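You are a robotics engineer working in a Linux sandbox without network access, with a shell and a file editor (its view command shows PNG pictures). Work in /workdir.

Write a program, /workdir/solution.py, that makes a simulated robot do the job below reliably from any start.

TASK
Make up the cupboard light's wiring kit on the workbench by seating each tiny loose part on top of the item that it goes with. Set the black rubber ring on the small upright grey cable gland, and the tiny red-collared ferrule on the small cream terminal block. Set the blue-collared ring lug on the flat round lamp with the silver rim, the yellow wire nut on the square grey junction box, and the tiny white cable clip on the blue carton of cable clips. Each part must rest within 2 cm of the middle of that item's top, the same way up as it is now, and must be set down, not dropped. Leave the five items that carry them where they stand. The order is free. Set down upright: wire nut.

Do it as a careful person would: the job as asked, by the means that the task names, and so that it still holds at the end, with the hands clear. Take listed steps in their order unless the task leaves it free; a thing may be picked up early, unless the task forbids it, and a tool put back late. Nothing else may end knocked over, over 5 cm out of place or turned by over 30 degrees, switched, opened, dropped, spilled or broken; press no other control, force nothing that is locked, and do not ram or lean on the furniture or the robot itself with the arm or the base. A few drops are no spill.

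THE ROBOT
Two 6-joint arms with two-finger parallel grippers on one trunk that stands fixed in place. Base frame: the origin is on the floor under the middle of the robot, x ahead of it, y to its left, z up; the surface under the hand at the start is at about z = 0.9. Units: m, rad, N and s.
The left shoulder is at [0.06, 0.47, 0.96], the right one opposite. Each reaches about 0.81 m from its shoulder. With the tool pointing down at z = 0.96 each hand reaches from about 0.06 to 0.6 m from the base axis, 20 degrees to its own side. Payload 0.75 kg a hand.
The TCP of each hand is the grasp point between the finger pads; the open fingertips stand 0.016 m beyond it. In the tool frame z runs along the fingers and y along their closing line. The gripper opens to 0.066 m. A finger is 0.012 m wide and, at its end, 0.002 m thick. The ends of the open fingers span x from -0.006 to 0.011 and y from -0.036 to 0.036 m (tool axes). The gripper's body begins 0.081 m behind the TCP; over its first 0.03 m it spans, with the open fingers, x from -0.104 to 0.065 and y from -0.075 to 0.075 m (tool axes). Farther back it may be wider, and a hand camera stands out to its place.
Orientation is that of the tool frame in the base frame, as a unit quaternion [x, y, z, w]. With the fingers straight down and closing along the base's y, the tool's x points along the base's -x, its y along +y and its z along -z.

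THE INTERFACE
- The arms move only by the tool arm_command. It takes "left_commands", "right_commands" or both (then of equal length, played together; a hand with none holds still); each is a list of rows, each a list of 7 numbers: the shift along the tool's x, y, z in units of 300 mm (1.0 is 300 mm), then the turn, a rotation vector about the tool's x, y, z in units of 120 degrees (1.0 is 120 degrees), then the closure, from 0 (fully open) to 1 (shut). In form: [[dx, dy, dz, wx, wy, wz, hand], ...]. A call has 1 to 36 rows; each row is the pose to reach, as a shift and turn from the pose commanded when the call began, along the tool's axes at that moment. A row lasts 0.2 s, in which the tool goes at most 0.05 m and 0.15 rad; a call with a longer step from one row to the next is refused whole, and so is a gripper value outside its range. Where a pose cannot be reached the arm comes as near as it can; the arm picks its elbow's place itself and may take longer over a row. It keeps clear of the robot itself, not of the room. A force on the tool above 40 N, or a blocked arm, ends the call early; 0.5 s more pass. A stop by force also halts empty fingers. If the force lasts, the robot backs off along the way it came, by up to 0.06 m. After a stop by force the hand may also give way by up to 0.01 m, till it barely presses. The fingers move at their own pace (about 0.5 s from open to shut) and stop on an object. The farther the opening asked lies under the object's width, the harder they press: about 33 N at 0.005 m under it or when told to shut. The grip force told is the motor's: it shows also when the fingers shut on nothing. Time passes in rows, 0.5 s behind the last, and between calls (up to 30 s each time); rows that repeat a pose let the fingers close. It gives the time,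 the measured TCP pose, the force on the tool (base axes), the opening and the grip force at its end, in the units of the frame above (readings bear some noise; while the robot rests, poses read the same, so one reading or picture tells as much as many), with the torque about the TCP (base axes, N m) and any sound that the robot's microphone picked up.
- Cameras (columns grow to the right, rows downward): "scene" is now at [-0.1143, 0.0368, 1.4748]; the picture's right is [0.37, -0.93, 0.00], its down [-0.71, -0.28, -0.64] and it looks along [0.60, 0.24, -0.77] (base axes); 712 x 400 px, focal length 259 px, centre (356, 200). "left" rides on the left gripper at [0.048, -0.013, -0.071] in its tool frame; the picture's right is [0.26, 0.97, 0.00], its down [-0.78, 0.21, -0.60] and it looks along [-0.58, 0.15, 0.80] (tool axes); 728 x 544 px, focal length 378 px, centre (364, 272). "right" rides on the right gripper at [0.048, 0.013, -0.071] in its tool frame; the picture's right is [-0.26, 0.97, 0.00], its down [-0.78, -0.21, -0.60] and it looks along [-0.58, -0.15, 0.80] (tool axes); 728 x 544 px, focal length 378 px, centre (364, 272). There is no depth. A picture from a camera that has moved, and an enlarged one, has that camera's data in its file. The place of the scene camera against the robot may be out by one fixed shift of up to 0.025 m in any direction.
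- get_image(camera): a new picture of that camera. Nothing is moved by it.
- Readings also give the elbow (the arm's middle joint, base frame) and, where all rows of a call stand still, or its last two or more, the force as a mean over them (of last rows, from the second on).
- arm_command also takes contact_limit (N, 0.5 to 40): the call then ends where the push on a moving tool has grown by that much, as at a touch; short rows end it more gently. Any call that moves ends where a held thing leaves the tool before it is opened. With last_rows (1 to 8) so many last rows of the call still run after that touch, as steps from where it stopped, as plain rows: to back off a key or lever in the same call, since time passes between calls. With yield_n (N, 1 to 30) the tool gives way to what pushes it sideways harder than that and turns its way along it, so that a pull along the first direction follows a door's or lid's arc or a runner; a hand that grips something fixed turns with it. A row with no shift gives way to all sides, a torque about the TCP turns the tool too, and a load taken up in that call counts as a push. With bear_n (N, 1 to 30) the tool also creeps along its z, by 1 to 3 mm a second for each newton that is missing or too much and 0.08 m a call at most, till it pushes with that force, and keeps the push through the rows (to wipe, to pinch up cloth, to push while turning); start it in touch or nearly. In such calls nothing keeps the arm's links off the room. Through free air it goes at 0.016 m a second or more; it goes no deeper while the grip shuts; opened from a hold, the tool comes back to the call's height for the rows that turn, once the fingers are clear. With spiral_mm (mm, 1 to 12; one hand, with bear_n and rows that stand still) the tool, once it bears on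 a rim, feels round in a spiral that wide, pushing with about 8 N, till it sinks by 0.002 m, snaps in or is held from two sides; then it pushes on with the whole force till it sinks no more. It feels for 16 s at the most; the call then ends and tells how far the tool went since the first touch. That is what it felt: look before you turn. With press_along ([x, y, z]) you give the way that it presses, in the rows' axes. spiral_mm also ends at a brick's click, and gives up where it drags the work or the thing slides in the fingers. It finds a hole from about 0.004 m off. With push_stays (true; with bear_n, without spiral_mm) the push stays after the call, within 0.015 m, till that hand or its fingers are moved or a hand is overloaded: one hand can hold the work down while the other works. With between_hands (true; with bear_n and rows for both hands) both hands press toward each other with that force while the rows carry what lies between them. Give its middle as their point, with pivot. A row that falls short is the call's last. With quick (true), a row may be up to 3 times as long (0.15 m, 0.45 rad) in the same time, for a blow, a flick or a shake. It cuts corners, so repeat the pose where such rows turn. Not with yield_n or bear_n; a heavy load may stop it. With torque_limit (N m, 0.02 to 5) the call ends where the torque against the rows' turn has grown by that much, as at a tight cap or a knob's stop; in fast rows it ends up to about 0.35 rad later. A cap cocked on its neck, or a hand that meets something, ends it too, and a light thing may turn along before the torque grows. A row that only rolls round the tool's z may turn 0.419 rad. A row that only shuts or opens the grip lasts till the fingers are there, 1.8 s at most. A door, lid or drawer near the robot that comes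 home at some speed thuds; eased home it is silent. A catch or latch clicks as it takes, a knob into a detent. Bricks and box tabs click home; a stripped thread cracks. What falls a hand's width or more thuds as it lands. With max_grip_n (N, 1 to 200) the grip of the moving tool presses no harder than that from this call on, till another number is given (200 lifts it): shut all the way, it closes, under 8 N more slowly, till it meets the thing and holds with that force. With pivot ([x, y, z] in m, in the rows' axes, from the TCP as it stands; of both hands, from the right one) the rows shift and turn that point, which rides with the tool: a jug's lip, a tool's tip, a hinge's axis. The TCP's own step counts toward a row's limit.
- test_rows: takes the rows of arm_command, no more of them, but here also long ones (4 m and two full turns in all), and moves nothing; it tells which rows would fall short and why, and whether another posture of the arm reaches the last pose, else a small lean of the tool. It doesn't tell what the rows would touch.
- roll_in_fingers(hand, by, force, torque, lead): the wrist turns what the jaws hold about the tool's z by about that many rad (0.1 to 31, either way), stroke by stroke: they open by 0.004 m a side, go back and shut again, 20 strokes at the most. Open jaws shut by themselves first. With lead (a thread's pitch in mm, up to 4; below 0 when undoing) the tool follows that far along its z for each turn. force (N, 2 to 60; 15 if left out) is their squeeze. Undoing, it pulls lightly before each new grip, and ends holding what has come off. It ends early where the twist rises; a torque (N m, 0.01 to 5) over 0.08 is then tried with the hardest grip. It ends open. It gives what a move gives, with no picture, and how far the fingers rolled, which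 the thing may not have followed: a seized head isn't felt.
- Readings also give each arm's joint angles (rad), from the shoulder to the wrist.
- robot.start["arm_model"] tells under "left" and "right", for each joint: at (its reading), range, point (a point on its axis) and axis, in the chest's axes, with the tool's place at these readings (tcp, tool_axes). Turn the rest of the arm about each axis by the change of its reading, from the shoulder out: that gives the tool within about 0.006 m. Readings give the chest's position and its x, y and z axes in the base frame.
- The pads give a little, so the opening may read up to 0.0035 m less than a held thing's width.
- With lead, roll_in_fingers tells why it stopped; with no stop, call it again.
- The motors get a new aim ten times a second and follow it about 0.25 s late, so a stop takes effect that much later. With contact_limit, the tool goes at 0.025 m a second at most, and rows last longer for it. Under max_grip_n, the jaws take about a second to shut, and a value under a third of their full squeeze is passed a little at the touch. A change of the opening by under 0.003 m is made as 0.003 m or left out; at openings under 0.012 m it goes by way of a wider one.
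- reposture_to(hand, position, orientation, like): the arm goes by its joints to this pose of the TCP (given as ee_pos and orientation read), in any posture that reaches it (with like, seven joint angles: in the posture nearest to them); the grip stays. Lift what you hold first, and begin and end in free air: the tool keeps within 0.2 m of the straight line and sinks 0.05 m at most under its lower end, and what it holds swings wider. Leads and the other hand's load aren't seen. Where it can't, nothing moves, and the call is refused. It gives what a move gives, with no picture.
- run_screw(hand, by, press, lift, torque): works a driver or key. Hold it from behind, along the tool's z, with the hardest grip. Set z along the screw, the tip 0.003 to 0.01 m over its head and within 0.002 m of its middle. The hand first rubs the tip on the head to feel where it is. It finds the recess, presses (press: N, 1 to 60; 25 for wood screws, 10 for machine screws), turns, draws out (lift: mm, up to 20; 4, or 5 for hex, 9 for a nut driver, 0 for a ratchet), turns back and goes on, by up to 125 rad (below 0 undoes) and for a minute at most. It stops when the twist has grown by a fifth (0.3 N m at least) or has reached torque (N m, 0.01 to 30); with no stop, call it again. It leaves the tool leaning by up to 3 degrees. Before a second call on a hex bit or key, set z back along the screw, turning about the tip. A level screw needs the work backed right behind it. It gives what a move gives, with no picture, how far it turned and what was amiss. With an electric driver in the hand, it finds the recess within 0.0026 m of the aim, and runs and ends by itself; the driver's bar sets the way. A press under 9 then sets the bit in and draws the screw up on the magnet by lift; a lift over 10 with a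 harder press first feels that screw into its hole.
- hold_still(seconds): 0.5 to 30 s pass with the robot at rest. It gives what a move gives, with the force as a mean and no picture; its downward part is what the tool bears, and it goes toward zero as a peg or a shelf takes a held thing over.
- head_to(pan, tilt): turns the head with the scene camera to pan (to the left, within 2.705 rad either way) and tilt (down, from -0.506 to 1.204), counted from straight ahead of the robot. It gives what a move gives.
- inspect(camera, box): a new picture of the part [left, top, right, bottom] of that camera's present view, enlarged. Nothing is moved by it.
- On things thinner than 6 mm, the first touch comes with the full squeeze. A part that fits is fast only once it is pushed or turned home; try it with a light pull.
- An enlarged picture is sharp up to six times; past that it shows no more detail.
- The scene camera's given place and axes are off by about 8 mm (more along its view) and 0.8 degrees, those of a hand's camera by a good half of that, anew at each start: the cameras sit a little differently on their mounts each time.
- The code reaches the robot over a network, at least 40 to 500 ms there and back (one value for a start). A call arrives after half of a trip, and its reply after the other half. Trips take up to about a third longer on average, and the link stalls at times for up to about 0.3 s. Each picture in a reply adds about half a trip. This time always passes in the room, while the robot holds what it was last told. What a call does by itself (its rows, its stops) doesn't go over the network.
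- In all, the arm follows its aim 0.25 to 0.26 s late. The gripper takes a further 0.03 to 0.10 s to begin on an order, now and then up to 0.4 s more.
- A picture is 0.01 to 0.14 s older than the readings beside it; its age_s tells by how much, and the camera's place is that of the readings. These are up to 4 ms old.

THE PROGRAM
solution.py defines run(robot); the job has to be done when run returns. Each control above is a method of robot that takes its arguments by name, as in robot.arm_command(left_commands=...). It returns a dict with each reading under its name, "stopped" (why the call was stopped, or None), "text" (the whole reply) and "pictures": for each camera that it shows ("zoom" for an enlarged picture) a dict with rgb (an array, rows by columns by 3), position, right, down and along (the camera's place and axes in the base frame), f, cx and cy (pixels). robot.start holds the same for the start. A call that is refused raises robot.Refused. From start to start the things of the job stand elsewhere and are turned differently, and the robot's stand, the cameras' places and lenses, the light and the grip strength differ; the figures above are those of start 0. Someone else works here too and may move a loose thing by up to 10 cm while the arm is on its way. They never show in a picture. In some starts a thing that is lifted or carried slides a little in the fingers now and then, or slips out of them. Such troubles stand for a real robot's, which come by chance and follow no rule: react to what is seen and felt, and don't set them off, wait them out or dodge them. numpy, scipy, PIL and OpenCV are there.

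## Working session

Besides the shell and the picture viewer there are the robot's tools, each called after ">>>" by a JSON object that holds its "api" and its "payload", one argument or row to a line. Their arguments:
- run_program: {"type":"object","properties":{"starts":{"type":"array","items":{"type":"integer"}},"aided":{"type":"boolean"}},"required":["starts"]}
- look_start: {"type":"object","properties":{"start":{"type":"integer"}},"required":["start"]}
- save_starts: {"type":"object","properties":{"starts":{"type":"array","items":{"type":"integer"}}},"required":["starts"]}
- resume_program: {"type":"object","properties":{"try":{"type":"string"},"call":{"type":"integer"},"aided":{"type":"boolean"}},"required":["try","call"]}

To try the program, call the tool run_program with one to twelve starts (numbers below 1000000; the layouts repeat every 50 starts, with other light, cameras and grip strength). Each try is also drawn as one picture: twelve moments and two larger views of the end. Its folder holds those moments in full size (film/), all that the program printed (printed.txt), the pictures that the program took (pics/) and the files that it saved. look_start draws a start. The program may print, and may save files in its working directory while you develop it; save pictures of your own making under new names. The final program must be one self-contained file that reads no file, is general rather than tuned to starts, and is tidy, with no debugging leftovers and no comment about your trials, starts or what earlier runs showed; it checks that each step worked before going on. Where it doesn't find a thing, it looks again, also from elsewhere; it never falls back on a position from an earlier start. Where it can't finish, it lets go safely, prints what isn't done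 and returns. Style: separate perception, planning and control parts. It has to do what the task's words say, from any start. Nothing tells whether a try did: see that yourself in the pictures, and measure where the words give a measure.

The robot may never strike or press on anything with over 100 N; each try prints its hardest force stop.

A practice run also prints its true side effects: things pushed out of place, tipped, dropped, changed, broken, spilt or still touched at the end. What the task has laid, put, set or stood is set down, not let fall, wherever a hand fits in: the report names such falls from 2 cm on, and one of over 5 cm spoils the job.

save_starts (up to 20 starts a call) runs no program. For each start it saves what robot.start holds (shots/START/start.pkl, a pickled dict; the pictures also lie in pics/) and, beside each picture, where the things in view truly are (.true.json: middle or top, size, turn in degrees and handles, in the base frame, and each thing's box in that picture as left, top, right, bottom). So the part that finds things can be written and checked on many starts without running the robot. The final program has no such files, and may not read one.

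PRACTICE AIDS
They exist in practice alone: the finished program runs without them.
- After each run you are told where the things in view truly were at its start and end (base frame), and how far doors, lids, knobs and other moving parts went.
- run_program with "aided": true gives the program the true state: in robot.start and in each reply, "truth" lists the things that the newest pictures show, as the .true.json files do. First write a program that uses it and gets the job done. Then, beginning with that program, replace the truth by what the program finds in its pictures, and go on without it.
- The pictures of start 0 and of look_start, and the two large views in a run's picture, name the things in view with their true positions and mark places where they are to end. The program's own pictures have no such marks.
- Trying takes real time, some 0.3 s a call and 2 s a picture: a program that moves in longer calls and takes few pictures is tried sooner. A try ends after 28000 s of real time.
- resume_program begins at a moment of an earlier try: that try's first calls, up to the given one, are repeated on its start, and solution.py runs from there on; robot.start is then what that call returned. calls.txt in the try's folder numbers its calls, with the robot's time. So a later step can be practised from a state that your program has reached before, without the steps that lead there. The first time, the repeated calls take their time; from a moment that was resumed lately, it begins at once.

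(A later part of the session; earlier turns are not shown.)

>>> {"api": "run_program", "payload": {
  "starts": [0,1,2,3,4,6,7,8,9,10,11,12],
  "aided": true
}}

```text
start 0: the program ran to its end; ended at 116 s after 75 calls; force stops 0; side effects: none; picture: runs/006_start0/film.png
truly, at the start (base frame, m): surface junction box middle [0.464, -0.164, 0.92], turned -3.0 degrees; cupboard downlight middle [0.437, -0.019, 0.906], turned 91.0 degrees; wire ferrule middle [0.305, 0.085, 0.903], turned 51.0 degrees; three way terminal strip middle [0.423, 0.191, 0.907], turned -136.0 degrees; grommet middle [0.452, 0.235, 0.903], turned 10.0 degrees; cable gland middle [0.415, 0.129, 0.915], turned -145.0 degrees; six millimetre cable clip middle [0.312, 0.178, 0.904], turned 9.0 degrees; cable clip box middle [0.395, 0.327, 0.927], turned -82.0 degrees; press-in hinge middle [0.364, -0.703, 0.912], turned -10.0 degrees; press-in hinge middle [0.334, -0.854, 0.912], turned 6.0 degrees; glue block middle [0.59, -0.57, 0.915], turned -76.0 degrees; bar handle middle [0.4, -0.95, 0.905], turned -20.0 degrees; seated hinge middle [0.49, -0.943, 0.919], turned -89.0 degrees; front panel dowel middle [0.584, 0.322, 0.931], slid to 0.0 (shut 0.0, open 0.01); bored door middle [0.65, -0.84, 0.909], turned -89.0 degrees; plinth strip middle [0.6, -0.37, 0.908], turned -88.0 degrees
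truly, at the end (base frame, m): surface junction box middle [0.464, -0.164, 0.92], turned -3.0 degrees; ring lug middle [0.28, 0.051, 0.903], turned -114.0 degrees; cupboard downlight middle [0.437, -0.019, 0.906], turned 91.0 degrees; wire ferrule middle [0.305, 0.085, 0.903], turned 51.0 degrees; three way terminal strip middle [0.423, 0.191, 0.907], turned -136.0 degrees; grommet middle [0.452, 0.235, 0.903], turned 10.0 degrees; cable gland middle [0.415, 0.129, 0.915], turned -145.0 degrees; six millimetre cable clip middle [0.371, 0.132, 0.904], turned 6.0 degrees; cable clip box middle [0.395, 0.327, 0.927], turned -82.0 degrees; press-in hinge middle [0.364, -0.703, 0.912], turned -10.0 degrees; moisture meter power button middle [0.346, 0.745, 0.929], slid to -0.0 (shut 0.0, open 0.002); moisture meter middle [0.377, 0.752, 0.913], turned -78.0 degrees; distance meter power button middle [0.343, 0.843, 0.931], slid to -0.0 (shut 0.0, open 0.002); measure button middle [0.373, 0.84, 0.931], slid to -0.0 (shut 0.0, open 0.002); distance meter middle [0.37, 0.84, 0.914], turned -96.0 degrees; press-in hinge middle [0.334, -0.854, 0.912], turned 6.0 degrees
truly, parts that move: front panel dowel slides from 0 (shut) to 10 (open) mm: 0 at the start, 0 to 0 on the way, 0 at the end; distance meter power button slides from 0 (shut) to 2 (open) mm: -0 at the start, -0 to -0 on the way, -0 at the end; measure button slides from 0 (shut) to 2 (open) mm: -0 at the start, -0 to -0 on the way, -0 at the end; middle panel dowel slides from 0 (shut) to 10 (open) mm: 0 at the start, 0 to 0 on the way, 0 at the end; misplaced screw turns from 0 (shut) to 1080 (open) degrees: 1080 at the start, 1080 to 1080 on the way, 1080 at the end; hinge plate screw turns from 0 (shut)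 to 1080 (open) degrees: 0 at the start, 0 to 0 on the way, 0 at the end; hinge plate screw thread slides from 0 (shut) to 9 (open) mm: 0 at the start, 0 to 0 on the way, 0 at the end; back runner screw turns from 0 (shut) to 1080 (open) degrees: 0 at the start, 0 to 0 on the way, 0 at the end

start 1: the program ran to its end; ended at 145 s after 89 calls; force stops 0; side effects: none; picture: runs/006_start1/film.png
truly, at the start (base frame, m): wire nut middle [0.353, -0.036, 0.911], turned -71.0 degrees; surface junction box middle [0.478, -0.27, 0.92], turned 113.0 degrees; ring lug middle [0.343, -0.136, 0.903], turned -12.0 degrees; cupboard downlight middle [0.457, -0.028, 0.906], turned -100.0 degrees; three way terminal strip middle [0.368, 0.057, 0.907], turned 142.0 degrees; grommet middle [0.273, 0.03, 0.903], turned 29.0 degrees; cable gland middle [0.437, 0.144, 0.915], turned 173.0 degrees; six millimetre cable clip middle [0.293, 0.285, 0.904], turned 164.0 degrees; cable clip box middle [0.444, 0.37, 0.927], turned 79.0 degrees; front panel dowel middle [0.584, 0.272, 0.931], slid to 0.0 (shut 0.0, open 0.01); hinge plate screw middle [0.637, -0.131, 0.928], turned to 0.0 degrees (shut 0.0, open 1080.0); hinge plate screw thread middle [0.637, -0.131, 0.923], slid to 0.0 (shut 0.0, open 0.009); middle panel dowel middle [0.664, 0.274, 0.931], slid to 0.0 (shut 0.0, open 0.01); misplaced screw middle [0.669, 0.079, 0.917], turned to 1080.0 degrees (shut 0.0, open 1080.0)
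truly, at the end (base frame, m): wire nut middle [0.353, -0.036, 0.911], turned -71.0 degrees; surface junction box middle [0.478, -0.27, 0.92], turned 113.0 degrees; cupboard downlight middle [0.457, -0.028, 0.906], turned -100.0 degrees; wire ferrule middle [0.463, 0.049, 0.903], turned 155.0 degrees; three way terminal strip middle [0.368, 0.057, 0.907], turned 142.0 degrees; grommet middle [0.273, 0.03, 0.903], turned 29.0 degrees; cable gland middle [0.437, 0.144, 0.915], turned 173.0 degrees; six millimetre cable clip middle [0.293, 0.285, 0.904], turned 164.0 degrees; cable clip box middle [0.444, 0.37, 0.927], turned 79.0 degrees; moisture meter middle [0.377, 0.702, 0.913], turned -78.0 degrees; press-in hinge middle [0.364, -0.753, 0.912], turned -10.0 degrees; measure button middle [0.373, 0.79, 0.931], slid to -0.0 (shut 0.0, open 0.002); distance meter middle [0.37, 0.79, 0.914], turned -96.0 degrees; glue block middle [0.59, -0.62, 0.915], turned -76.0 degrees; press-in hinge middle [0.334, -0.904, 0.912], turned 6.0 degrees; rubber mallet middle [0.345, 0.961, 0.927], turned -87.0 degrees
truly, parts that move: front panel dowel slides from 0 (shut) to 10 (open) mm: 0 at the start, 0 to 0 on the way, 0 at the end; hinge plate screw turns from 0 (shut) to 1080 (open) degrees: 0 at the start, 0 to 0 on the way, 0 at the end; hinge plate screw thread slides from 0 (shut) to 9 (open) mm: 0 at the start, 0 to 0 on the way, 0 at the end; middle panel dowel slides from 0 (shut) to 10 (open) mm: 0 at the start, 0 to 0 on the way, 0 at the end; misplaced screw turns from 0 (shut) to 1080 (open) degrees: 1080 at the start, 1080 to 1080 on the way, 1080 at the end; measure button slides from 0 (shut) to 2 (open) mm: -0 at the start, -0 to -0 on the way, -0 at the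 end; moisture meter power button slides from 0 (shut) to 2 (open) mm: -0 at the start, -0 to -0 on the way, -0 at the end; distance meter power button slides from 0 (shut) to 2 (open) mm: -0 at the start, -0 to -0 on the way, -0 at the end

start 2: the program ran to its end; ended at 154 s after 84 calls; force stops 0; side effects: none; picture: runs/006_start2/film.png
truly, at the start (base frame, m): wire nut middle [0.362, -0.239, 0.911], turned -151.0 degrees; surface junction box middle [0.463, -0.233, 0.92], turned 175.0 degrees; cupboard downlight middle [0.528, -0.12, 0.906], turned -83.0 degrees; wire ferrule middle [0.437, 0.07, 0.903], turned 123.0 degrees; three way terminal strip middle [0.527, 0.055, 0.907], turned 45.0 degrees; grommet middle [0.535, 0.166, 0.903], turned -72.0 degrees; cable gland middle [0.53, 0.227, 0.915], turned -20.0 degrees; six millimetre cable clip middle [0.462, 0.13, 0.904], turned 79.0 degrees; cable clip box middle [0.522, 0.414, 0.927], turned 24.0 degrees; front panel dowel middle [0.634, 0.322, 0.931], slid to 0.0 (shut 0.0, open 0.01); hinge plate screw middle [0.687, -0.081, 0.928], turned to 0.0 degrees (shut 0.0, open 1080.0); misplaced screw middle [0.719, 0.129, 0.917], turned to 1080.0 degrees (shut 0.0, open 1080.0)
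truly, at the end (base frame, m): wire nut middle [0.362, -0.239, 0.911], turned -151.0 degrees; surface junction box middle [0.463, -0.233, 0.92], turned 175.0 degrees; ring lug middle [0.417, 0.017, 0.903], turned 132.0 degrees; cupboard downlight middle [0.528, -0.12, 0.906], turned -83.0 degrees; wire ferrule middle [0.437, 0.07, 0.903], turned 123.0 degrees; three way terminal strip middle [0.527, 0.055, 0.907], turned 45.0 degrees; cable gland middle [0.53, 0.227, 0.915], turned -20.0 degrees; cable clip box middle [0.522, 0.414, 0.927], turned 24.0 degrees; press-in hinge middle [0.414, -0.703, 0.912], turned -10.0 degrees; moisture meter middle [0.427, 0.752, 0.913], turned -78.0 degrees; measure button middle [0.423, 0.84, 0.931], slid to -0.0 (shut 0.0, open 0.002); press-in hinge middle [0.384, -0.854, 0.912], turned 6.0 degrees; distance meter middle [0.42, 0.84, 0.914], turned -96.0 degrees; glue block middle [0.64, -0.57, 0.915], turned -76.0 degrees; rubber mallet middle [0.395, 1.011, 0.927], turned -87.0 degrees; bar handle middle [0.45, -0.95, 0.905], turned -20.0 degrees
truly, parts that move: front panel dowel slides from 0 (shut) to 10 (open) mm: 0 at the start, 0 to 0 on the way, 0 at the end; hinge plate screw turns from 0 (shut) to 1080 (open) degrees: 0 at the start, 0 to 0 on the way, 0 at the end; misplaced screw turns from 0 (shut) to 1080 (open) degrees: 1080 at the start, 1080 to 1080 on the way, 1080 at the end; measure button slides from 0 (shut) to 2 (open) mm: -0 at the start, -0 to -0 on the way, -0 at the end; middle panel dowel slides from 0 (shut) to 10 (open) mm: 0 at the start, 0 to 0 on the way, 0 at the end; back runner screw turns from 0 (shut) to 1080 (open) degrees: 0 at the start, 0 to 0 on the way, 0 at the end; back runner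 screw thread slides from 0 (shut) to 9 (open) mm: 0 at the start, 0 to 0 on the way, 0 at the end; cam lock turns from 0 (shut) to 180 (open) degrees: 0 at the start, 0 to 0 on the way, 0 at the end

start 3: the program crashed; ended at 40 s after 23 calls; force stops 0; side effects: none; picture: runs/006_start3/film.png
truly, at the start (base frame, m): surface junction box middle [0.472, -0.214, 0.92], turned 99.0 degrees; ring lug middle [0.385, -0.02, 0.903], turned 120.0 degrees; cupboard downlight middle [0.367, -0.091, 0.906], turned 75.0 degrees; wire ferrule middle [0.463, 0.011, 0.903], turned -69.0 degrees; three way terminal strip middle [0.383, 0.049, 0.907], turned 127.0 degrees; grommet middle [0.311, 0.053, 0.903], turned 56.0 degrees; cable gland middle [0.361, 0.104, 0.915], turned -39.0 degrees; six millimetre cable clip middle [0.282, 0.213, 0.904], turned -134.0 degrees; cable clip box middle [0.402, 0.314, 0.927], turned 75.0 degrees; front panel dowel middle [0.584, 0.272, 0.931], slid to 0.0 (shut 0.0, open 0.01); hinge plate screw middle [0.637, -0.131, 0.928], turned to 0.0 degrees (shut 0.0, open 1080.0)
truly, at the end (base frame, m): wire nut middle [0.383, -0.297, 0.911], turned 111.0 degrees; surface junction box middle [0.472, -0.214, 0.92], turned 99.0 degrees; cupboard downlight middle [0.367, -0.091, 0.906], turned 75.0 degrees; three way terminal strip middle [0.383, 0.049, 0.907], turned 127.0 degrees; grommet middle [0.311, 0.053, 0.903], turned 56.0 degrees; cable gland middle [0.361, 0.104, 0.915], turned -39.0 degrees; cable clip box middle [0.402, 0.314, 0.927], turned 75.0 degrees; press-in hinge middle [0.364, -0.753, 0.912], turned -10.0 degrees; glue block middle [0.59, -0.62, 0.915], turned -76.0 degrees; press-in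 hinge middle [0.334, -0.904, 0.912], turned 6.0 degrees; plinth strip middle [0.6, -0.42, 0.908], turned -88.0 degrees; oak worktop offcut middle [0.64, 0.49, 0.914], turned -88.0 degrees; moisture meter middle [0.377, 0.702, 0.913], turned -78.0 degrees; bar handle middle [0.4, -1.0, 0.905], turned -20.0 degrees
truly, parts that move: front panel dowel slides from 0 (shut) to 10 (open) mm: 0 at the start, 0 to 0 on the way, 0 at the end; hinge plate screw turns from 0 (shut) to 1080 (open) degrees: 0 at the start, 0 to 0 on the way, 0 at the end; measure button slides from 0 (shut) to 2 (open) mm: -0 at the start, -0 to -0 on the way, -0 at the end; middle panel dowel slides from 0 (shut) to 10 (open) mm: 0 at the start, 0 to 0 on the way, 0 at the end; misplaced screw turns from 0 (shut) to 1080 (open) degrees: 1080 at the start, 1080 to 1080 on the way, 1080 at the end; hinge plate screw thread slides from 0 (shut) to 9 (open) mm: 0 at the start, 0 to 0 on the way, 0 at the end
Traceback (most recent call last):
  File "solution.py", line 158, in run
    if arm.to(p,R,tol=0.003,tries=2,tag=f'{n} {yaw}'):
       ~~~~~~^^^^^^^^^^^^^^^^^^^^^^^^^^^^^^^^^^^^^^^^
  File "solution.py", line 108, in to
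    s.step(qt,grip,tag); e=s.p-p; es.append(np.round(e*1e3,1).tolist())
    ~~~~~~^^^^^^^^^^^^^
  File "solution.py", line 95, in step
    s.goq(qc,grip=grip,tag=tag,quiet=quiet,n=n)
    ~~~~~^^^^^^^^^^^^^^^^^^^^^^^^^^^^^^^^^^^^^^
  File "solution.py", line 69, in goq
    r=s.robot.arm_command(**{s.hand+'_commands':rows},**kw)
Refused: row 1 steps farther than a row can; nothing moved

start 4: the program ran to its end; ended at 142 s after 87 calls; force stops 0; side effects: none; picture: runs/006_start4/film.png
truly, at the start (base frame, m): surface junction box middle [0.447, -0.254, 0.92], turned 12.0 degrees; ring lug middle [0.379, -0.12, 0.903], turned 43.0 degrees; cupboard downlight middle [0.487, -0.097, 0.906], turned -165.0 degrees; wire ferrule middle [0.302, 0.049, 0.903], turned 84.0 degrees; three way terminal strip middle [0.394, 0.064, 0.907], turned -5.0 degrees; grommet middle [0.398, 0.17, 0.903], turned -94.0 degrees; cable gland middle [0.448, 0.178, 0.915], turned -89.0 degrees; six millimetre cable clip middle [0.3, 0.135, 0.904], turned -108.0 degrees; cable clip box middle [0.456, 0.353, 0.927], turned -19.0 degrees; hinge plate screw middle [0.637, -0.132, 0.928], turned to 0.0 degrees (shut 0.0, open 1080.0); front panel dowel middle [0.584, 0.272, 0.931], slid to 0.0 (shut 0.0, open 0.01)
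truly, at the end (base frame, m): surface junction box middle [0.447, -0.254, 0.92], turned 12.0 degrees; ring lug middle [0.379, -0.12, 0.903], turned 43.0 degrees; cupboard downlight middle [0.487, -0.097, 0.906], turned -165.0 degrees; wire ferrule middle [0.302, 0.049, 0.903], turned 84.0 degrees; three way terminal strip middle [0.394, 0.064, 0.907], turned -5.0 degrees; grommet middle [0.398, 0.17, 0.903], turned -94.0 degrees; cable gland middle [0.448, 0.178, 0.915], turned -89.0 degrees; six millimetre cable clip middle [0.3, 0.135, 0.904], turned -108.0 degrees; cable clip box middle [0.456, 0.353, 0.927], turned -19.0 degrees; moisture meter middle [0.377, 0.701, 0.913], turned -78.0 degrees; press-in hinge middle [0.364, -0.753, 0.912], turned -10.0 degrees; distance meter power button middle [0.344, 0.793, 0.931], slid to -0.0 (shut 0.0, open 0.002); measure button middle [0.373, 0.79, 0.931], slid to -0.0 (shut 0.0, open 0.002); distance meter middle [0.37, 0.79, 0.914], turned -96.0 degrees; glue block middle [0.59, -0.62, 0.915], turned -76.0 degrees; press-in hinge middle [0.334, -0.904, 0.912], turned 6.0 degrees
truly, parts that move: hinge plate screw turns from 0 (shut) to 1080 (open) degrees: 0 at the start, 0 to 0 on the way, 0 at the end; front panel dowel slides from 0 (shut) to 10 (open) mm: 0 at the start, 0 to 0 on the way, 0 at the end; moisture meter power button slides from 0 (shut) to 2 (open) mm: -0 at the start, -0 to -0 on the way, -0 at the end; distance meter power button slides from 0 (shut) to 2 (open) mm: -0 at the start, -0 to -0 on the way, -0 at the end; measure button slides from 0 (shut) to 2 (open) mm: -0 at the start, -0 to -0 on the way, -0 at the end; middle panel dowel slides from 0 (shut) to 10 (open) mm: 0 at the start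, 0 to 0 on the way, 0 at the end; misplaced screw turns from 0 (shut) to 1080 (open) degrees: 1080 at the start, 1080 to 1080 on the way, 1080 at the end; front runner screw turns from 0 (shut) to 1080 (open) degrees: 0 at the start, 0 to 0 on the way, 0 at the end

start 6: the program ran to its end; ended at 155 s after 91 calls; force stops 0; side effects: none; picture: runs/006_start6/film.png
truly, at the start (base frame, m): wire nut middle [0.361, -0.119, 0.911], turned -21.0 degrees; surface junction box middle [0.513, -0.116, 0.92], turned 70.0 degrees; ring lug middle [0.377, 0.107, 0.903], turned 136.0 degrees; cupboard downlight middle [0.487, 0.034, 0.906], turned 84.0 degrees; wire ferrule middle [0.421, 0.045, 0.903], turned -24.0 degrees; three way terminal strip middle [0.503, 0.098, 0.907], turned -176.0 degrees; grommet middle [0.355, 0.241, 0.903], turned -65.0 degrees; cable gland middle [0.527, 0.284, 0.915], turned -64.0 degrees; six millimetre cable clip middle [0.389, 0.393, 0.904], turned 6.0 degrees; cable clip box middle [0.513, 0.364, 0.927], turned 160.0 degrees; front panel dowel middle [0.634, 0.322, 0.931], slid to 0.0 (shut 0.0, open 0.01); hinge plate screw middle [0.687, -0.082, 0.928], turned to 0.0 degrees (shut 0.0, open 1080.0)
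truly, at the end (base frame, m): wire nut middle [0.361, -0.119, 0.911], turned -21.0 degrees; surface junction box middle [0.513, -0.116, 0.92], turned 70.0 degrees; ring lug middle [0.335, 0.063, 0.903], turned 147.0 degrees; cupboard downlight middle [0.487, 0.034, 0.906], turned 84.0 degrees; wire ferrule middle [0.421, 0.045, 0.903], turned -24.0 degrees; three way terminal strip middle [0.503, 0.098, 0.907], turned -176.0 degrees; grommet middle [0.355, 0.241, 0.903], turned -65.0 degrees; cable gland middle [0.527, 0.284, 0.915], turned -64.0 degrees; cable clip box middle [0.513, 0.364, 0.927], turned 160.0 degrees; press-in hinge middle [0.414, -0.703, 0.912], turned -10.0 degrees; moisture meter power button middle [0.397, 0.745, 0.929], slid to -0.0 (shut 0.0, open 0.002); moisture meter middle [0.427, 0.751, 0.913], turned -78.0 degrees; press-in hinge middle [0.384, -0.854, 0.912], turned 6.0 degrees; distance meter middle [0.42, 0.84, 0.914], turned -96.0 degrees; glue block middle [0.64, -0.57, 0.915], turned -76.0 degrees; bar handle middle [0.45, -0.95, 0.905], turned -20.0 degrees
truly, parts that move: front panel dowel slides from 0 (shut) to 10 (open) mm: 0 at the start, 0 to 0 on the way, 0 at the end; hinge plate screw turns from 0 (shut) to 1080 (open) degrees: 0 at the start, 0 to 0 on the way, 0 at the end; moisture meter power button slides from 0 (shut) to 2 (open) mm: -0 at the start, -0 to -0 on the way, -0 at the end; middle panel dowel slides from 0 (shut) to 10 (open) mm: 0 at the start, 0 to 0 on the way, 0 at the end; misplaced screw turns from 0 (shut) to 1080 (open) degrees: 1080 at the start, 1080 to 1080 on the way, 1080 at the end; back runner screw turns from 0 (shut) to 1080 (open) degrees: 0 at the start, 0 to 0 on the way, 0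 at the end; back runner screw thread slides from 0 (shut) to 9 (open) mm: 0 at the start, 0 to 0 on the way, 0 at the end; cam lock turns from 0 (shut) to 180 (open) degrees: 0 at the start, 0 to 0 on the way, 0 at the end

start 7: the program ran to its end; ended at 142 s after 94 calls; force stops 0; side effects: none; picture: runs/006_start7/film.png
truly, at the start (base frame, m): wire nut middle [0.309, -0.2, 0.911], turned -16.0 degrees; surface junction box middle [0.427, -0.18, 0.92], turned -162.0 degrees; ring lug middle [0.337, -0.139, 0.903], turned 178.0 degrees; cupboard downlight middle [0.369, -0.034, 0.906], turned -69.0 degrees; wire ferrule middle [0.466, -0.059, 0.903], turned 19.0 degrees; three way terminal strip middle [0.395, 0.065, 0.907], turned -152.0 degrees; grommet middle [0.314, 0.175, 0.903], turned -161.0 degrees; cable gland middle [0.48, 0.07, 0.915], turned 168.0 degrees; six millimetre cable clip middle [0.272, 0.215, 0.904], turned -166.0 degrees; cable clip box middle [0.438, 0.248, 0.927], turned -89.0 degrees; front panel dowel middle [0.584, 0.272, 0.931], slid to 0.0 (shut 0.0, open 0.01); hinge plate screw middle [0.637, -0.132, 0.928], turned to 0.0 degrees (shut 0.0, open 1080.0); misplaced screw middle [0.669, 0.079, 0.917], turned to 1080.0 degrees (shut 0.0, open 1080.0)
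truly, at the end (base frame, m): wire nut middle [0.309, -0.2, 0.911], turned -16.0 degrees; surface junction box middle [0.427, -0.18, 0.92], turned -162.0 degrees; ring lug middle [0.337, -0.139, 0.903], turned 178.0 degrees; cupboard downlight middle [0.369, -0.034, 0.906], turned -69.0 degrees; wire ferrule middle [0.466, -0.059, 0.903], turned 19.0 degrees; three way terminal strip middle [0.395, 0.065, 0.907], turned -152.0 degrees; grommet middle [0.314, 0.175, 0.903], turned -161.0 degrees; cable gland middle [0.48, 0.07, 0.915], turned 168.0 degrees; cable clip box middle [0.438, 0.248, 0.927], turned -89.0 degrees; moisture meter middle [0.377, 0.701, 0.913], turned -78.0 degrees; press-in hinge middle [0.364, -0.753, 0.912], turned -10.0 degrees; distance meter middle [0.37, 0.79, 0.914], turned -96.0 degrees; glue block middle [0.59, -0.62, 0.915], turned -76.0 degrees; press-in hinge middle [0.334, -0.904, 0.912], turned 6.0 degrees; rubber mallet middle [0.345, 0.961, 0.927], turned -87.0 degrees; plinth strip middle [0.6, -0.42, 0.908], turned -88.0 degrees
truly, parts that move: front panel dowel slides from 0 (shut) to 10 (open) mm: 0 at the start, 0 to 0 on the way, 0 at the end; hinge plate screw turns from 0 (shut) to 1080 (open) degrees: 0 at the start, 0 to 0 on the way, 0 at the end; misplaced screw turns from 0 (shut) to 1080 (open) degrees: 1080 at the start, 1080 to 1080 on the way, 1080 at the end; middle panel dowel slides from 0 (shut) to 10 (open) mm: 0 at the start, 0 to 0 on the way, 0 at the end; front runner screw turns from 0 (shut) to 1080 (open) degrees: 0 at the start, 0 to 0 on the way, 0 at the end; back runner screw turns from 0 (shut) to 1080 (open) degrees: 0 at the start, 0 to 0 on the way, 0 at the end; back runner screw thread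 slides from 0 (shut) to 9 (open) mm: 0 at the start, 0 to 0 on the way, 0 at the end; cam lock turns from 0 (shut) to 180 (open) degrees: 0 at the start, 0 to 0 on the way, 0 at the end

start 8: the program ran to its end; ended at 121 s after 89 calls; force stops 1, the hardest at 40 N; side effects: none; picture: runs/006_start8/film.png
truly, at the start (base frame, m): surface junction box middle [0.48, -0.239, 0.92], turned -1.0 degrees; ring lug middle [0.431, -0.167, 0.903], turned 133.0 degrees; cupboard downlight middle [0.515, -0.04, 0.906], turned 100.0 degrees; wire ferrule middle [0.359, -0.031, 0.903], turned 93.0 degrees; three way terminal strip middle [0.561, 0.146, 0.907], turned 92.0 degrees; grommet middle [0.323, 0.13, 0.903], turned -11.0 degrees; cable gland middle [0.498, 0.101, 0.915], turned 70.0 degrees; cable clip box middle [0.521, 0.27, 0.927], turned -56.0 degrees; front panel dowel middle [0.634, 0.272, 0.931], slid to 0.0 (shut 0.0, open 0.01)
truly, at the end (base frame, m): surface junction box middle [0.48, -0.239, 0.92], turned -1.0 degrees; ring lug middle [0.431, -0.167, 0.903], turned 133.0 degrees; cupboard downlight middle [0.515, -0.04, 0.906], turned 100.0 degrees; wire ferrule middle [0.359, -0.031, 0.903], turned 93.0 degrees; three way terminal strip middle [0.561, 0.146, 0.907], turned 92.0 degrees; grommet middle [0.323, 0.13, 0.903], turned -11.0 degrees; cable gland middle [0.498, 0.101, 0.915], turned 70.0 degrees; cable clip box middle [0.521, 0.27, 0.927], turned -56.0 degrees; moisture meter middle [0.427, 0.701, 0.913], turned -78.0 degrees; measure button middle [0.423, 0.79, 0.931], slid to -0.0 (shut 0.0, open 0.002); press-in hinge middle [0.414, -0.753, 0.912], turned -10.0 degrees; distance meter middle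 [0.42, 0.79, 0.914], turned -96.0 degrees; press-in hinge middle [0.384, -0.904, 0.912], turned 6.0 degrees; rubber mallet middle [0.395, 0.961, 0.927], turned -87.0 degrees; glue block middle [0.64, -0.62, 0.915], turned -76.0 degrees; oak worktop offcut middle [0.69, 0.49, 0.914], turned -88.0 degrees
truly, parts that move: front panel dowel slides from 0 (shut) to 10 (open) mm: 0 at the start, 0 to 0 on the way, 0 at the end; measure button slides from 0 (shut) to 2 (open) mm: -0 at the start, -0 to -0 on the way, -0 at the end; middle panel dowel slides from 0 (shut) to 10 (open) mm: 0 at the start, 0 to 0 on the way, 0 at the end; misplaced screw turns from 0 (shut) to 1080 (open) degrees: 1080 at the start, 1080 to 1080 on the way, 1080 at the end; hinge plate screw turns from 0 (shut) to 1080 (open) degrees: 0 at the start, 0 to 0 on the way, 0 at the end; hinge plate screw thread slides from 0 (shut) to 9 (open) mm: 0 at the start, 0 to 0 on the way, 0 at the end; front runner screw turns from 0 (shut) to 1080 (open) degrees: 0 at the start, 0 to 0 on the way, 0 at the end; front runner screw thread slides from 0 (shut) to 9 (open) mm: 0 at the start, 0 to 0 on the way, 0 at the end

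start 9: the program ran to its end; ended at 158 s after 91 calls; force stops 0; side effects: none; picture: runs/006_start9/film.png
truly, at the start (base frame, m): wire nut middle [0.322, -0.218, 0.911], turned 90.0 degrees; surface junction box middle [0.478, -0.298, 0.92], turned 13.0 degrees; ring lug middle [0.362, 0.01, 0.903], turned -6.0 degrees; cupboard downlight middle [0.488, -0.086, 0.906], turned 92.0 degrees; wire ferrule middle [0.339, 0.112, 0.903], turned 89.0 degrees; three way terminal strip middle [0.492, 0.092, 0.907], turned -98.0 degrees; grommet middle [0.274, 0.109, 0.903], turned -173.0 degrees; cable gland middle [0.438, 0.04, 0.915], turned -81.0 degrees; six millimetre cable clip middle [0.363, 0.172, 0.904], turned -92.0 degrees; cable clip box middle [0.415, 0.329, 0.927], turned -32.0 degrees; front panel dowel middle [0.584, 0.272, 0.931], slid to 0.0 (shut 0.0, open 0.01); hinge plate screw middle [0.637, -0.132, 0.928], turned to 0.0 degrees (shut 0.0, open 1080.0); middle panel dowel middle [0.664, 0.274, 0.931], slid to 0.0 (shut 0.0, open 0.01); misplaced screw middle [0.669, 0.079, 0.917], turned to 1080.0 degrees (shut 0.0, open 1080.0)
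truly, at the end (base frame, m): wire nut middle [0.322, -0.218, 0.911], turned 90.0 degrees; surface junction box middle [0.478, -0.298, 0.92], turned 13.0 degrees; ring lug middle [0.362, 0.01, 0.903], turned -6.0 degrees; cupboard downlight middle [0.488, -0.086, 0.906], turned 92.0 degrees; wire ferrule middle [0.339, 0.112, 0.903], turned 89.0 degrees; three way terminal strip middle [0.492, 0.092, 0.907], turned -98.0 degrees; grommet middle [0.274, 0.109, 0.903], turned -173.0 degrees; cable gland middle [0.438, 0.04, 0.915], turned -81.0 degrees; cable clip box middle [0.415, 0.329, 0.927], turned -32.0 degrees; moisture meter power button middle [0.347, 0.695, 0.929], slid to -0.0 (shut 0.0, open 0.002); moisture meter middle [0.377, 0.701, 0.913], turned -78.0 degrees; press-in hinge middle [0.364, -0.753, 0.912], turned -10.0 degrees; distance meter power button middle [0.344, 0.793, 0.931], slid to -0.0 (shut 0.0, open 0.002); measure button middle [0.373, 0.79, 0.931], slid to -0.0 (shut 0.0, open 0.002); distance meter middle [0.37, 0.79, 0.914], turned -96.0 degrees; glue block middle [0.59, -0.62, 0.915], turned -76.0 degrees
truly, parts that move: front panel dowel slides from 0 (shut) to 10 (open) mm: 0 at the start, 0 to 0 on the way, 0 at the end; hinge plate screw turns from 0 (shut) to 1080 (open) degrees: 0 at the start, 0 to 0 on the way, 0 at the end; middle panel dowel slides from 0 (shut) to 10 (open) mm: 0 at the start, 0 to 0 on the way, 0 at the end; misplaced screw turns from 0 (shut) to 1080 (open) degrees: 1080 at the start, 1080 to 1080 on the way, 1080 at the end; moisture meter power button slides from 0 (shut) to 2 (open) mm: -0 at the start, -0 to -0 on the way, -0 at the end; distance meter power button slides from 0 (shut) to 2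 (open) mm: -0 at the start, -0 to -0 on the way, -0 at the end; measure button slides from 0 (shut) to 2 (open) mm: -0 at the start, -0 to -0 on the way, -0 at the end; hinge plate screw thread slides from 0 (shut) to 9 (open) mm: 0 at the start, 0 to 0 on the way, 0 at the end

start 10: the program ran to its end; ended at 175 s after 89 calls; force stops 0; side effects: none; picture: runs/006_start10/film.png
truly, at the start (base frame, m): wire nut middle [0.4, -0.352, 0.911], turned 157.0 degrees; surface junction box middle [0.425, -0.28, 0.92], turned 170.0 degrees; ring lug middle [0.428, -0.188, 0.903], turned 131.0 degrees; cupboard downlight middle [0.445, -0.111, 0.906], turned 177.0 degrees; wire ferrule middle [0.371, -0.098, 0.903], turned 179.0 degrees; three way terminal strip middle [0.564, 0.081, 0.907], turned 102.0 degrees; grommet middle [0.487, 0.167, 0.903], turned 44.0 degrees; cable gland middle [0.52, 0.033, 0.915], turned -173.0 degrees; six millimetre cable clip middle [0.441, 0.189, 0.904], turned -135.0 degrees; cable clip box middle [0.495, 0.284, 0.927], turned -52.0 degrees; front panel dowel middle [0.634, 0.222, 0.931], slid to 0.0 (shut 0.0, open 0.01)
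truly, at the end (base frame, m): wire nut middle [0.4, -0.352, 0.911], turned 157.0 degrees; surface junction box middle [0.425, -0.28, 0.92], turned 170.0 degrees; ring lug middle [0.428, -0.188, 0.903], turned 131.0 degrees; cupboard downlight middle [0.445, -0.111, 0.906], turned 177.0 degrees; wire ferrule middle [0.371, -0.098, 0.903], turned 179.0 degrees; three way terminal strip middle [0.564, 0.081, 0.907], turned 102.0 degrees; grommet middle [0.487, 0.167, 0.903], turned 44.0 degrees; cable gland middle [0.52, 0.033, 0.915], turned -173.0 degrees; cable clip box middle [0.495, 0.284, 0.927], turned -52.0 degrees; moisture meter power button middle [0.396, 0.645, 0.929], slid to -0.0 (shut 0.0, open 0.002); moisture meter middle [0.427, 0.652, 0.913], turned -78.0 degrees; distance meter power button middle [0.393, 0.743, 0.931], slid to -0.0 (shut 0.0, open 0.002); measure button middle [0.423, 0.74, 0.931], slid to -0.0 (shut 0.0, open 0.002); distance meter middle [0.42, 0.74, 0.914], turned -96.0 degrees; press-in hinge middle [0.414, -0.803, 0.912], turned -10.0 degrees; rubber mallet middle [0.395, 0.911, 0.927], turned -87.0 degrees
truly, parts that move: front panel dowel slides from 0 (shut) to 10 (open) mm: 0 at the start, 0 to 0 on the way, 0 at the end; moisture meter power button slides from 0 (shut) to 2 (open) mm: -0 at the start, -0 to -0 on the way, -0 at the end; distance meter power button slides from 0 (shut) to 2 (open) mm: -0 at the start, -0 to -0 on the way, -0 at the end; measure button slides from 0 (shut) to 2 (open) mm: -0 at the start, -0 to -0 on the way, -0 at the end; middle panel dowel slides from 0 (shut) to 10 (open) mm: 0 at the start, 0 to 0 on the way, 0 at the end; misplaced screw turns from 0 (shut) to 1080 (open) degrees: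 1080 at the start, 1080 to 1080 on the way, 1080 at the end; hinge plate screw turns from 0 (shut) to 1080 (open) degrees: 0 at the start, 0 to 0 on the way, 0 at the end; hinge plate screw thread slides from 0 (shut) to 9 (open) mm: 0 at the start, 0 to 0 on the way, 0 at the end

start 11: the program crashed; ended at 109 s after 67 calls; force stops 1, the hardest at 40 N; side effects: none; picture: runs/006_start11/film.png
truly, at the start (base frame, m): wire nut middle [0.355, -0.183, 0.911], turned 132.0 degrees; surface junction box middle [0.528, -0.255, 0.92], turned 74.0 degrees; ring lug middle [0.432, -0.217, 0.903], turned 83.0 degrees; cupboard downlight middle [0.432, -0.12, 0.906], turned -109.0 degrees; wire ferrule middle [0.335, 0.012, 0.903], turned -72.0 degrees; three way terminal strip middle [0.527, 0.052, 0.907], turned 165.0 degrees; grommet middle [0.356, 0.076, 0.903], turned -98.0 degrees; cable gland middle [0.531, 0.004, 0.915], turned -101.0 degrees; six millimetre cable clip middle [0.45, 0.213, 0.904], turned -124.0 degrees; cable clip box middle [0.481, 0.315, 0.927], turned -137.0 degrees; front panel dowel middle [0.634, 0.272, 0.931], slid to 0.0 (shut 0.0, open 0.01); hinge plate screw middle [0.687, -0.132, 0.928], turned to 0.0 degrees (shut 0.0, open 1080.0)
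truly, at the end (base frame, m): wire nut middle [0.355, -0.183, 0.911], turned 132.0 degrees; surface junction box middle [0.528, -0.255, 0.92], turned 74.0 degrees; cupboard downlight middle [0.432, -0.12, 0.906], turned -109.0 degrees; wire ferrule middle [0.335, 0.012, 0.903], turned -72.0 degrees; three way terminal strip middle [0.527, 0.052, 0.907], turned 165.0 degrees; grommet middle [0.356, 0.076, 0.903], turned -98.0 degrees; cable gland middle [0.531, 0.004, 0.915], turned -101.0 degrees; cable clip box middle [0.481, 0.315, 0.927], turned -137.0 degrees; press-in hinge middle [0.414, -0.753, 0.912], turned -10.0 degrees; press-in hinge middle [0.384, -0.904, 0.912], turned 6.0 degrees; glue block middle [0.64, -0.62, 0.915], turned -76.0 degrees; plinth strip middle [0.65, -0.42, 0.908], turned -88.0 degrees
truly, parts that move: front panel dowel slides from 0 (shut) to 10 (open) mm: 0 at the start, 0 to 0 on the way, 0 at the end; hinge plate screw turns from 0 (shut) to 1080 (open) degrees: 0 at the start, 0 to 0 on the way, 0 at the end; measure button slides from 0 (shut) to 2 (open) mm: -0 at the start, -0 to -0 on the way, -0 at the end; middle panel dowel slides from 0 (shut) to 10 (open) mm: 0 at the start, 0 to 0 on the way, 0 at the end; misplaced screw turns from 0 (shut) to 1080 (open) degrees: 1080 at the start, 1080 to 1080 on the way, 1080 at the end; front runner screw turns from 0 (shut) to 1080 (open) degrees: 0 at the start, 0 to 0 on the way, 0 at the end; back runner screw turns from 0 (shut) to 1080 (open) degrees: 0 at the start, 0 to 0 on the way, 0 at the end; back runner screw thread slides from 0 (shut) to 9 (open) mm: 0 at the start, 0 to 0 on the way, 0 at the end
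Traceback (most recent call last):
  File "solution.py", line 163, in run
    arm.to(park[arm.hand],orient(arm.hand,park[arm.hand]),tol=0.01,grip=0)
    ~~~~~~^^^^^^^^^^^^^^^^^^^^^^^^^^^^^^^^^^^^^^^^^^^^^^^^^^^^^^^^^^^^^^^^
  File "solution.py", line 108, in to
    s.step(qt,grip,tag); e=s.p-p; es.append(np.round(e*1e3,1).tolist())
    ~~~~~~^^^^^^^^^^^^^
  File "solution.py", line 95, in step
    s.goq(qc,grip=grip,tag=tag,quiet=quiet,n=n)
    ~~~~~^^^^^^^^^^^^^^^^^^^^^^^^^^^^^^^^^^^^^^
  File "solution.py", line 69, in goq
    r=s.robot.arm_command(**{s.hand+'_commands':rows},**kw)
Refused: row 29 steps farther than a row can; nothing moved

start 12: the program ran to its end; ended at 140 s after 90 calls; force stops 0; side effects: none; picture: runs/006_start12/film.png
truly, at the start (base frame, m): wire nut middle [0.383, -0.259, 0.911], turned 132.0 degrees; surface junction box middle [0.382, -0.15, 0.92], turned -8.0 degrees; ring lug middle [0.341, -0.036, 0.903], turned 174.0 degrees; cupboard downlight middle [0.427, -0.053, 0.906], turned -99.0 degrees; wire ferrule middle [0.508, 0.006, 0.903], turned -138.0 degrees; three way terminal strip middle [0.442, 0.16, 0.907], turned -168.0 degrees; grommet middle [0.373, 0.036, 0.903], turned 175.0 degrees; cable gland middle [0.457, 0.095, 0.915], turned 84.0 degrees; six millimetre cable clip middle [0.384, 0.26, 0.904], turned 140.0 degrees; cable clip box middle [0.409, 0.36, 0.927], turned 12.0 degrees; front panel dowel middle [0.584, 0.272, 0.931], slid to 0.0 (shut 0.0, open 0.01); hinge plate screw middle [0.637, -0.132, 0.928], turned to 0.0 degrees (shut 0.0, open 1080.0); middle panel dowel middle [0.664, 0.274, 0.931], slid to 0.0 (shut 0.0, open 0.01); misplaced screw middle [0.669, 0.079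, 0.917], turned to 1080.0 degrees (shut 0.0, open 1080.0)
truly, at the end (base frame, m): wire nut middle [0.383, -0.259, 0.911], turned 132.0 degrees; surface junction box middle [0.382, -0.15, 0.92], turned -8.0 degrees; cupboard downlight middle [0.427, -0.053, 0.906], turned -99.0 degrees; wire ferrule middle [0.508, 0.006, 0.903], turned -138.0 degrees; three way terminal strip middle [0.442, 0.16, 0.907], turned -168.0 degrees; grommet middle [0.373, 0.036, 0.903], turned 175.0 degrees; cable gland middle [0.457, 0.095, 0.915], turned 84.0 degrees; cable clip box middle [0.409, 0.36, 0.927], turned 12.0 degrees; moisture meter power button middle [0.347, 0.695, 0.929], slid to -0.0 (shut 0.0, open 0.002); moisture meter middle [0.377, 0.701, 0.913], turned -78.0 degrees; press-in hinge middle [0.364, -0.753, 0.912], turned -10.0 degrees; distance meter power button middle [0.344, 0.793, 0.931], slid to -0.0 (shut 0.0, open 0.002); measure button middle [0.373, 0.79, 0.931], slid to -0.0 (shut 0.0, open 0.002); distance meter middle [0.37, 0.79, 0.914], turned -96.0 degrees; glue block middle [0.59, -0.62, 0.915], turned -76.0 degrees; press-in hinge middle [0.334, -0.904, 0.912], turned 6.0 degrees
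truly, parts that move: front panel dowel slides from 0 (shut) to 10 (open) mm: 0 at the start, 0 to 0 on the way, 0 at the end; hinge plate screw turns from 0 (shut) to 1080 (open) degrees: 0 at the start, 0 to 0 on the way, 0 at the end; middle panel dowel slides from 0 (shut) to 10 (open) mm: 0 at the start, 0 to 0 on the way, 0 at the end; misplaced screw turns from 0 (shut) to 1080 (open) degrees: 1080 at the start, 1080 to 1080 on the way, 1080 at the end; measure button slides from 0 (shut) to 2 (open) mm: -0 at the start, -0 to -0 on the way, -0 at the end; moisture meter power button slides from 0 (shut) to 2 (open) mm: -0 at the start, -0 to -0 on the way, -0 at the end; distance meter power button slides from 0 (shut) to 2 (open) mm: -0 at the start, -0 to -0 on the way, -0 at the end; hinge plate screw thread slides from 0 (shut) to 9 (open) mm: 0 at the start, 0 to 0 on the way, 0 at the end
```

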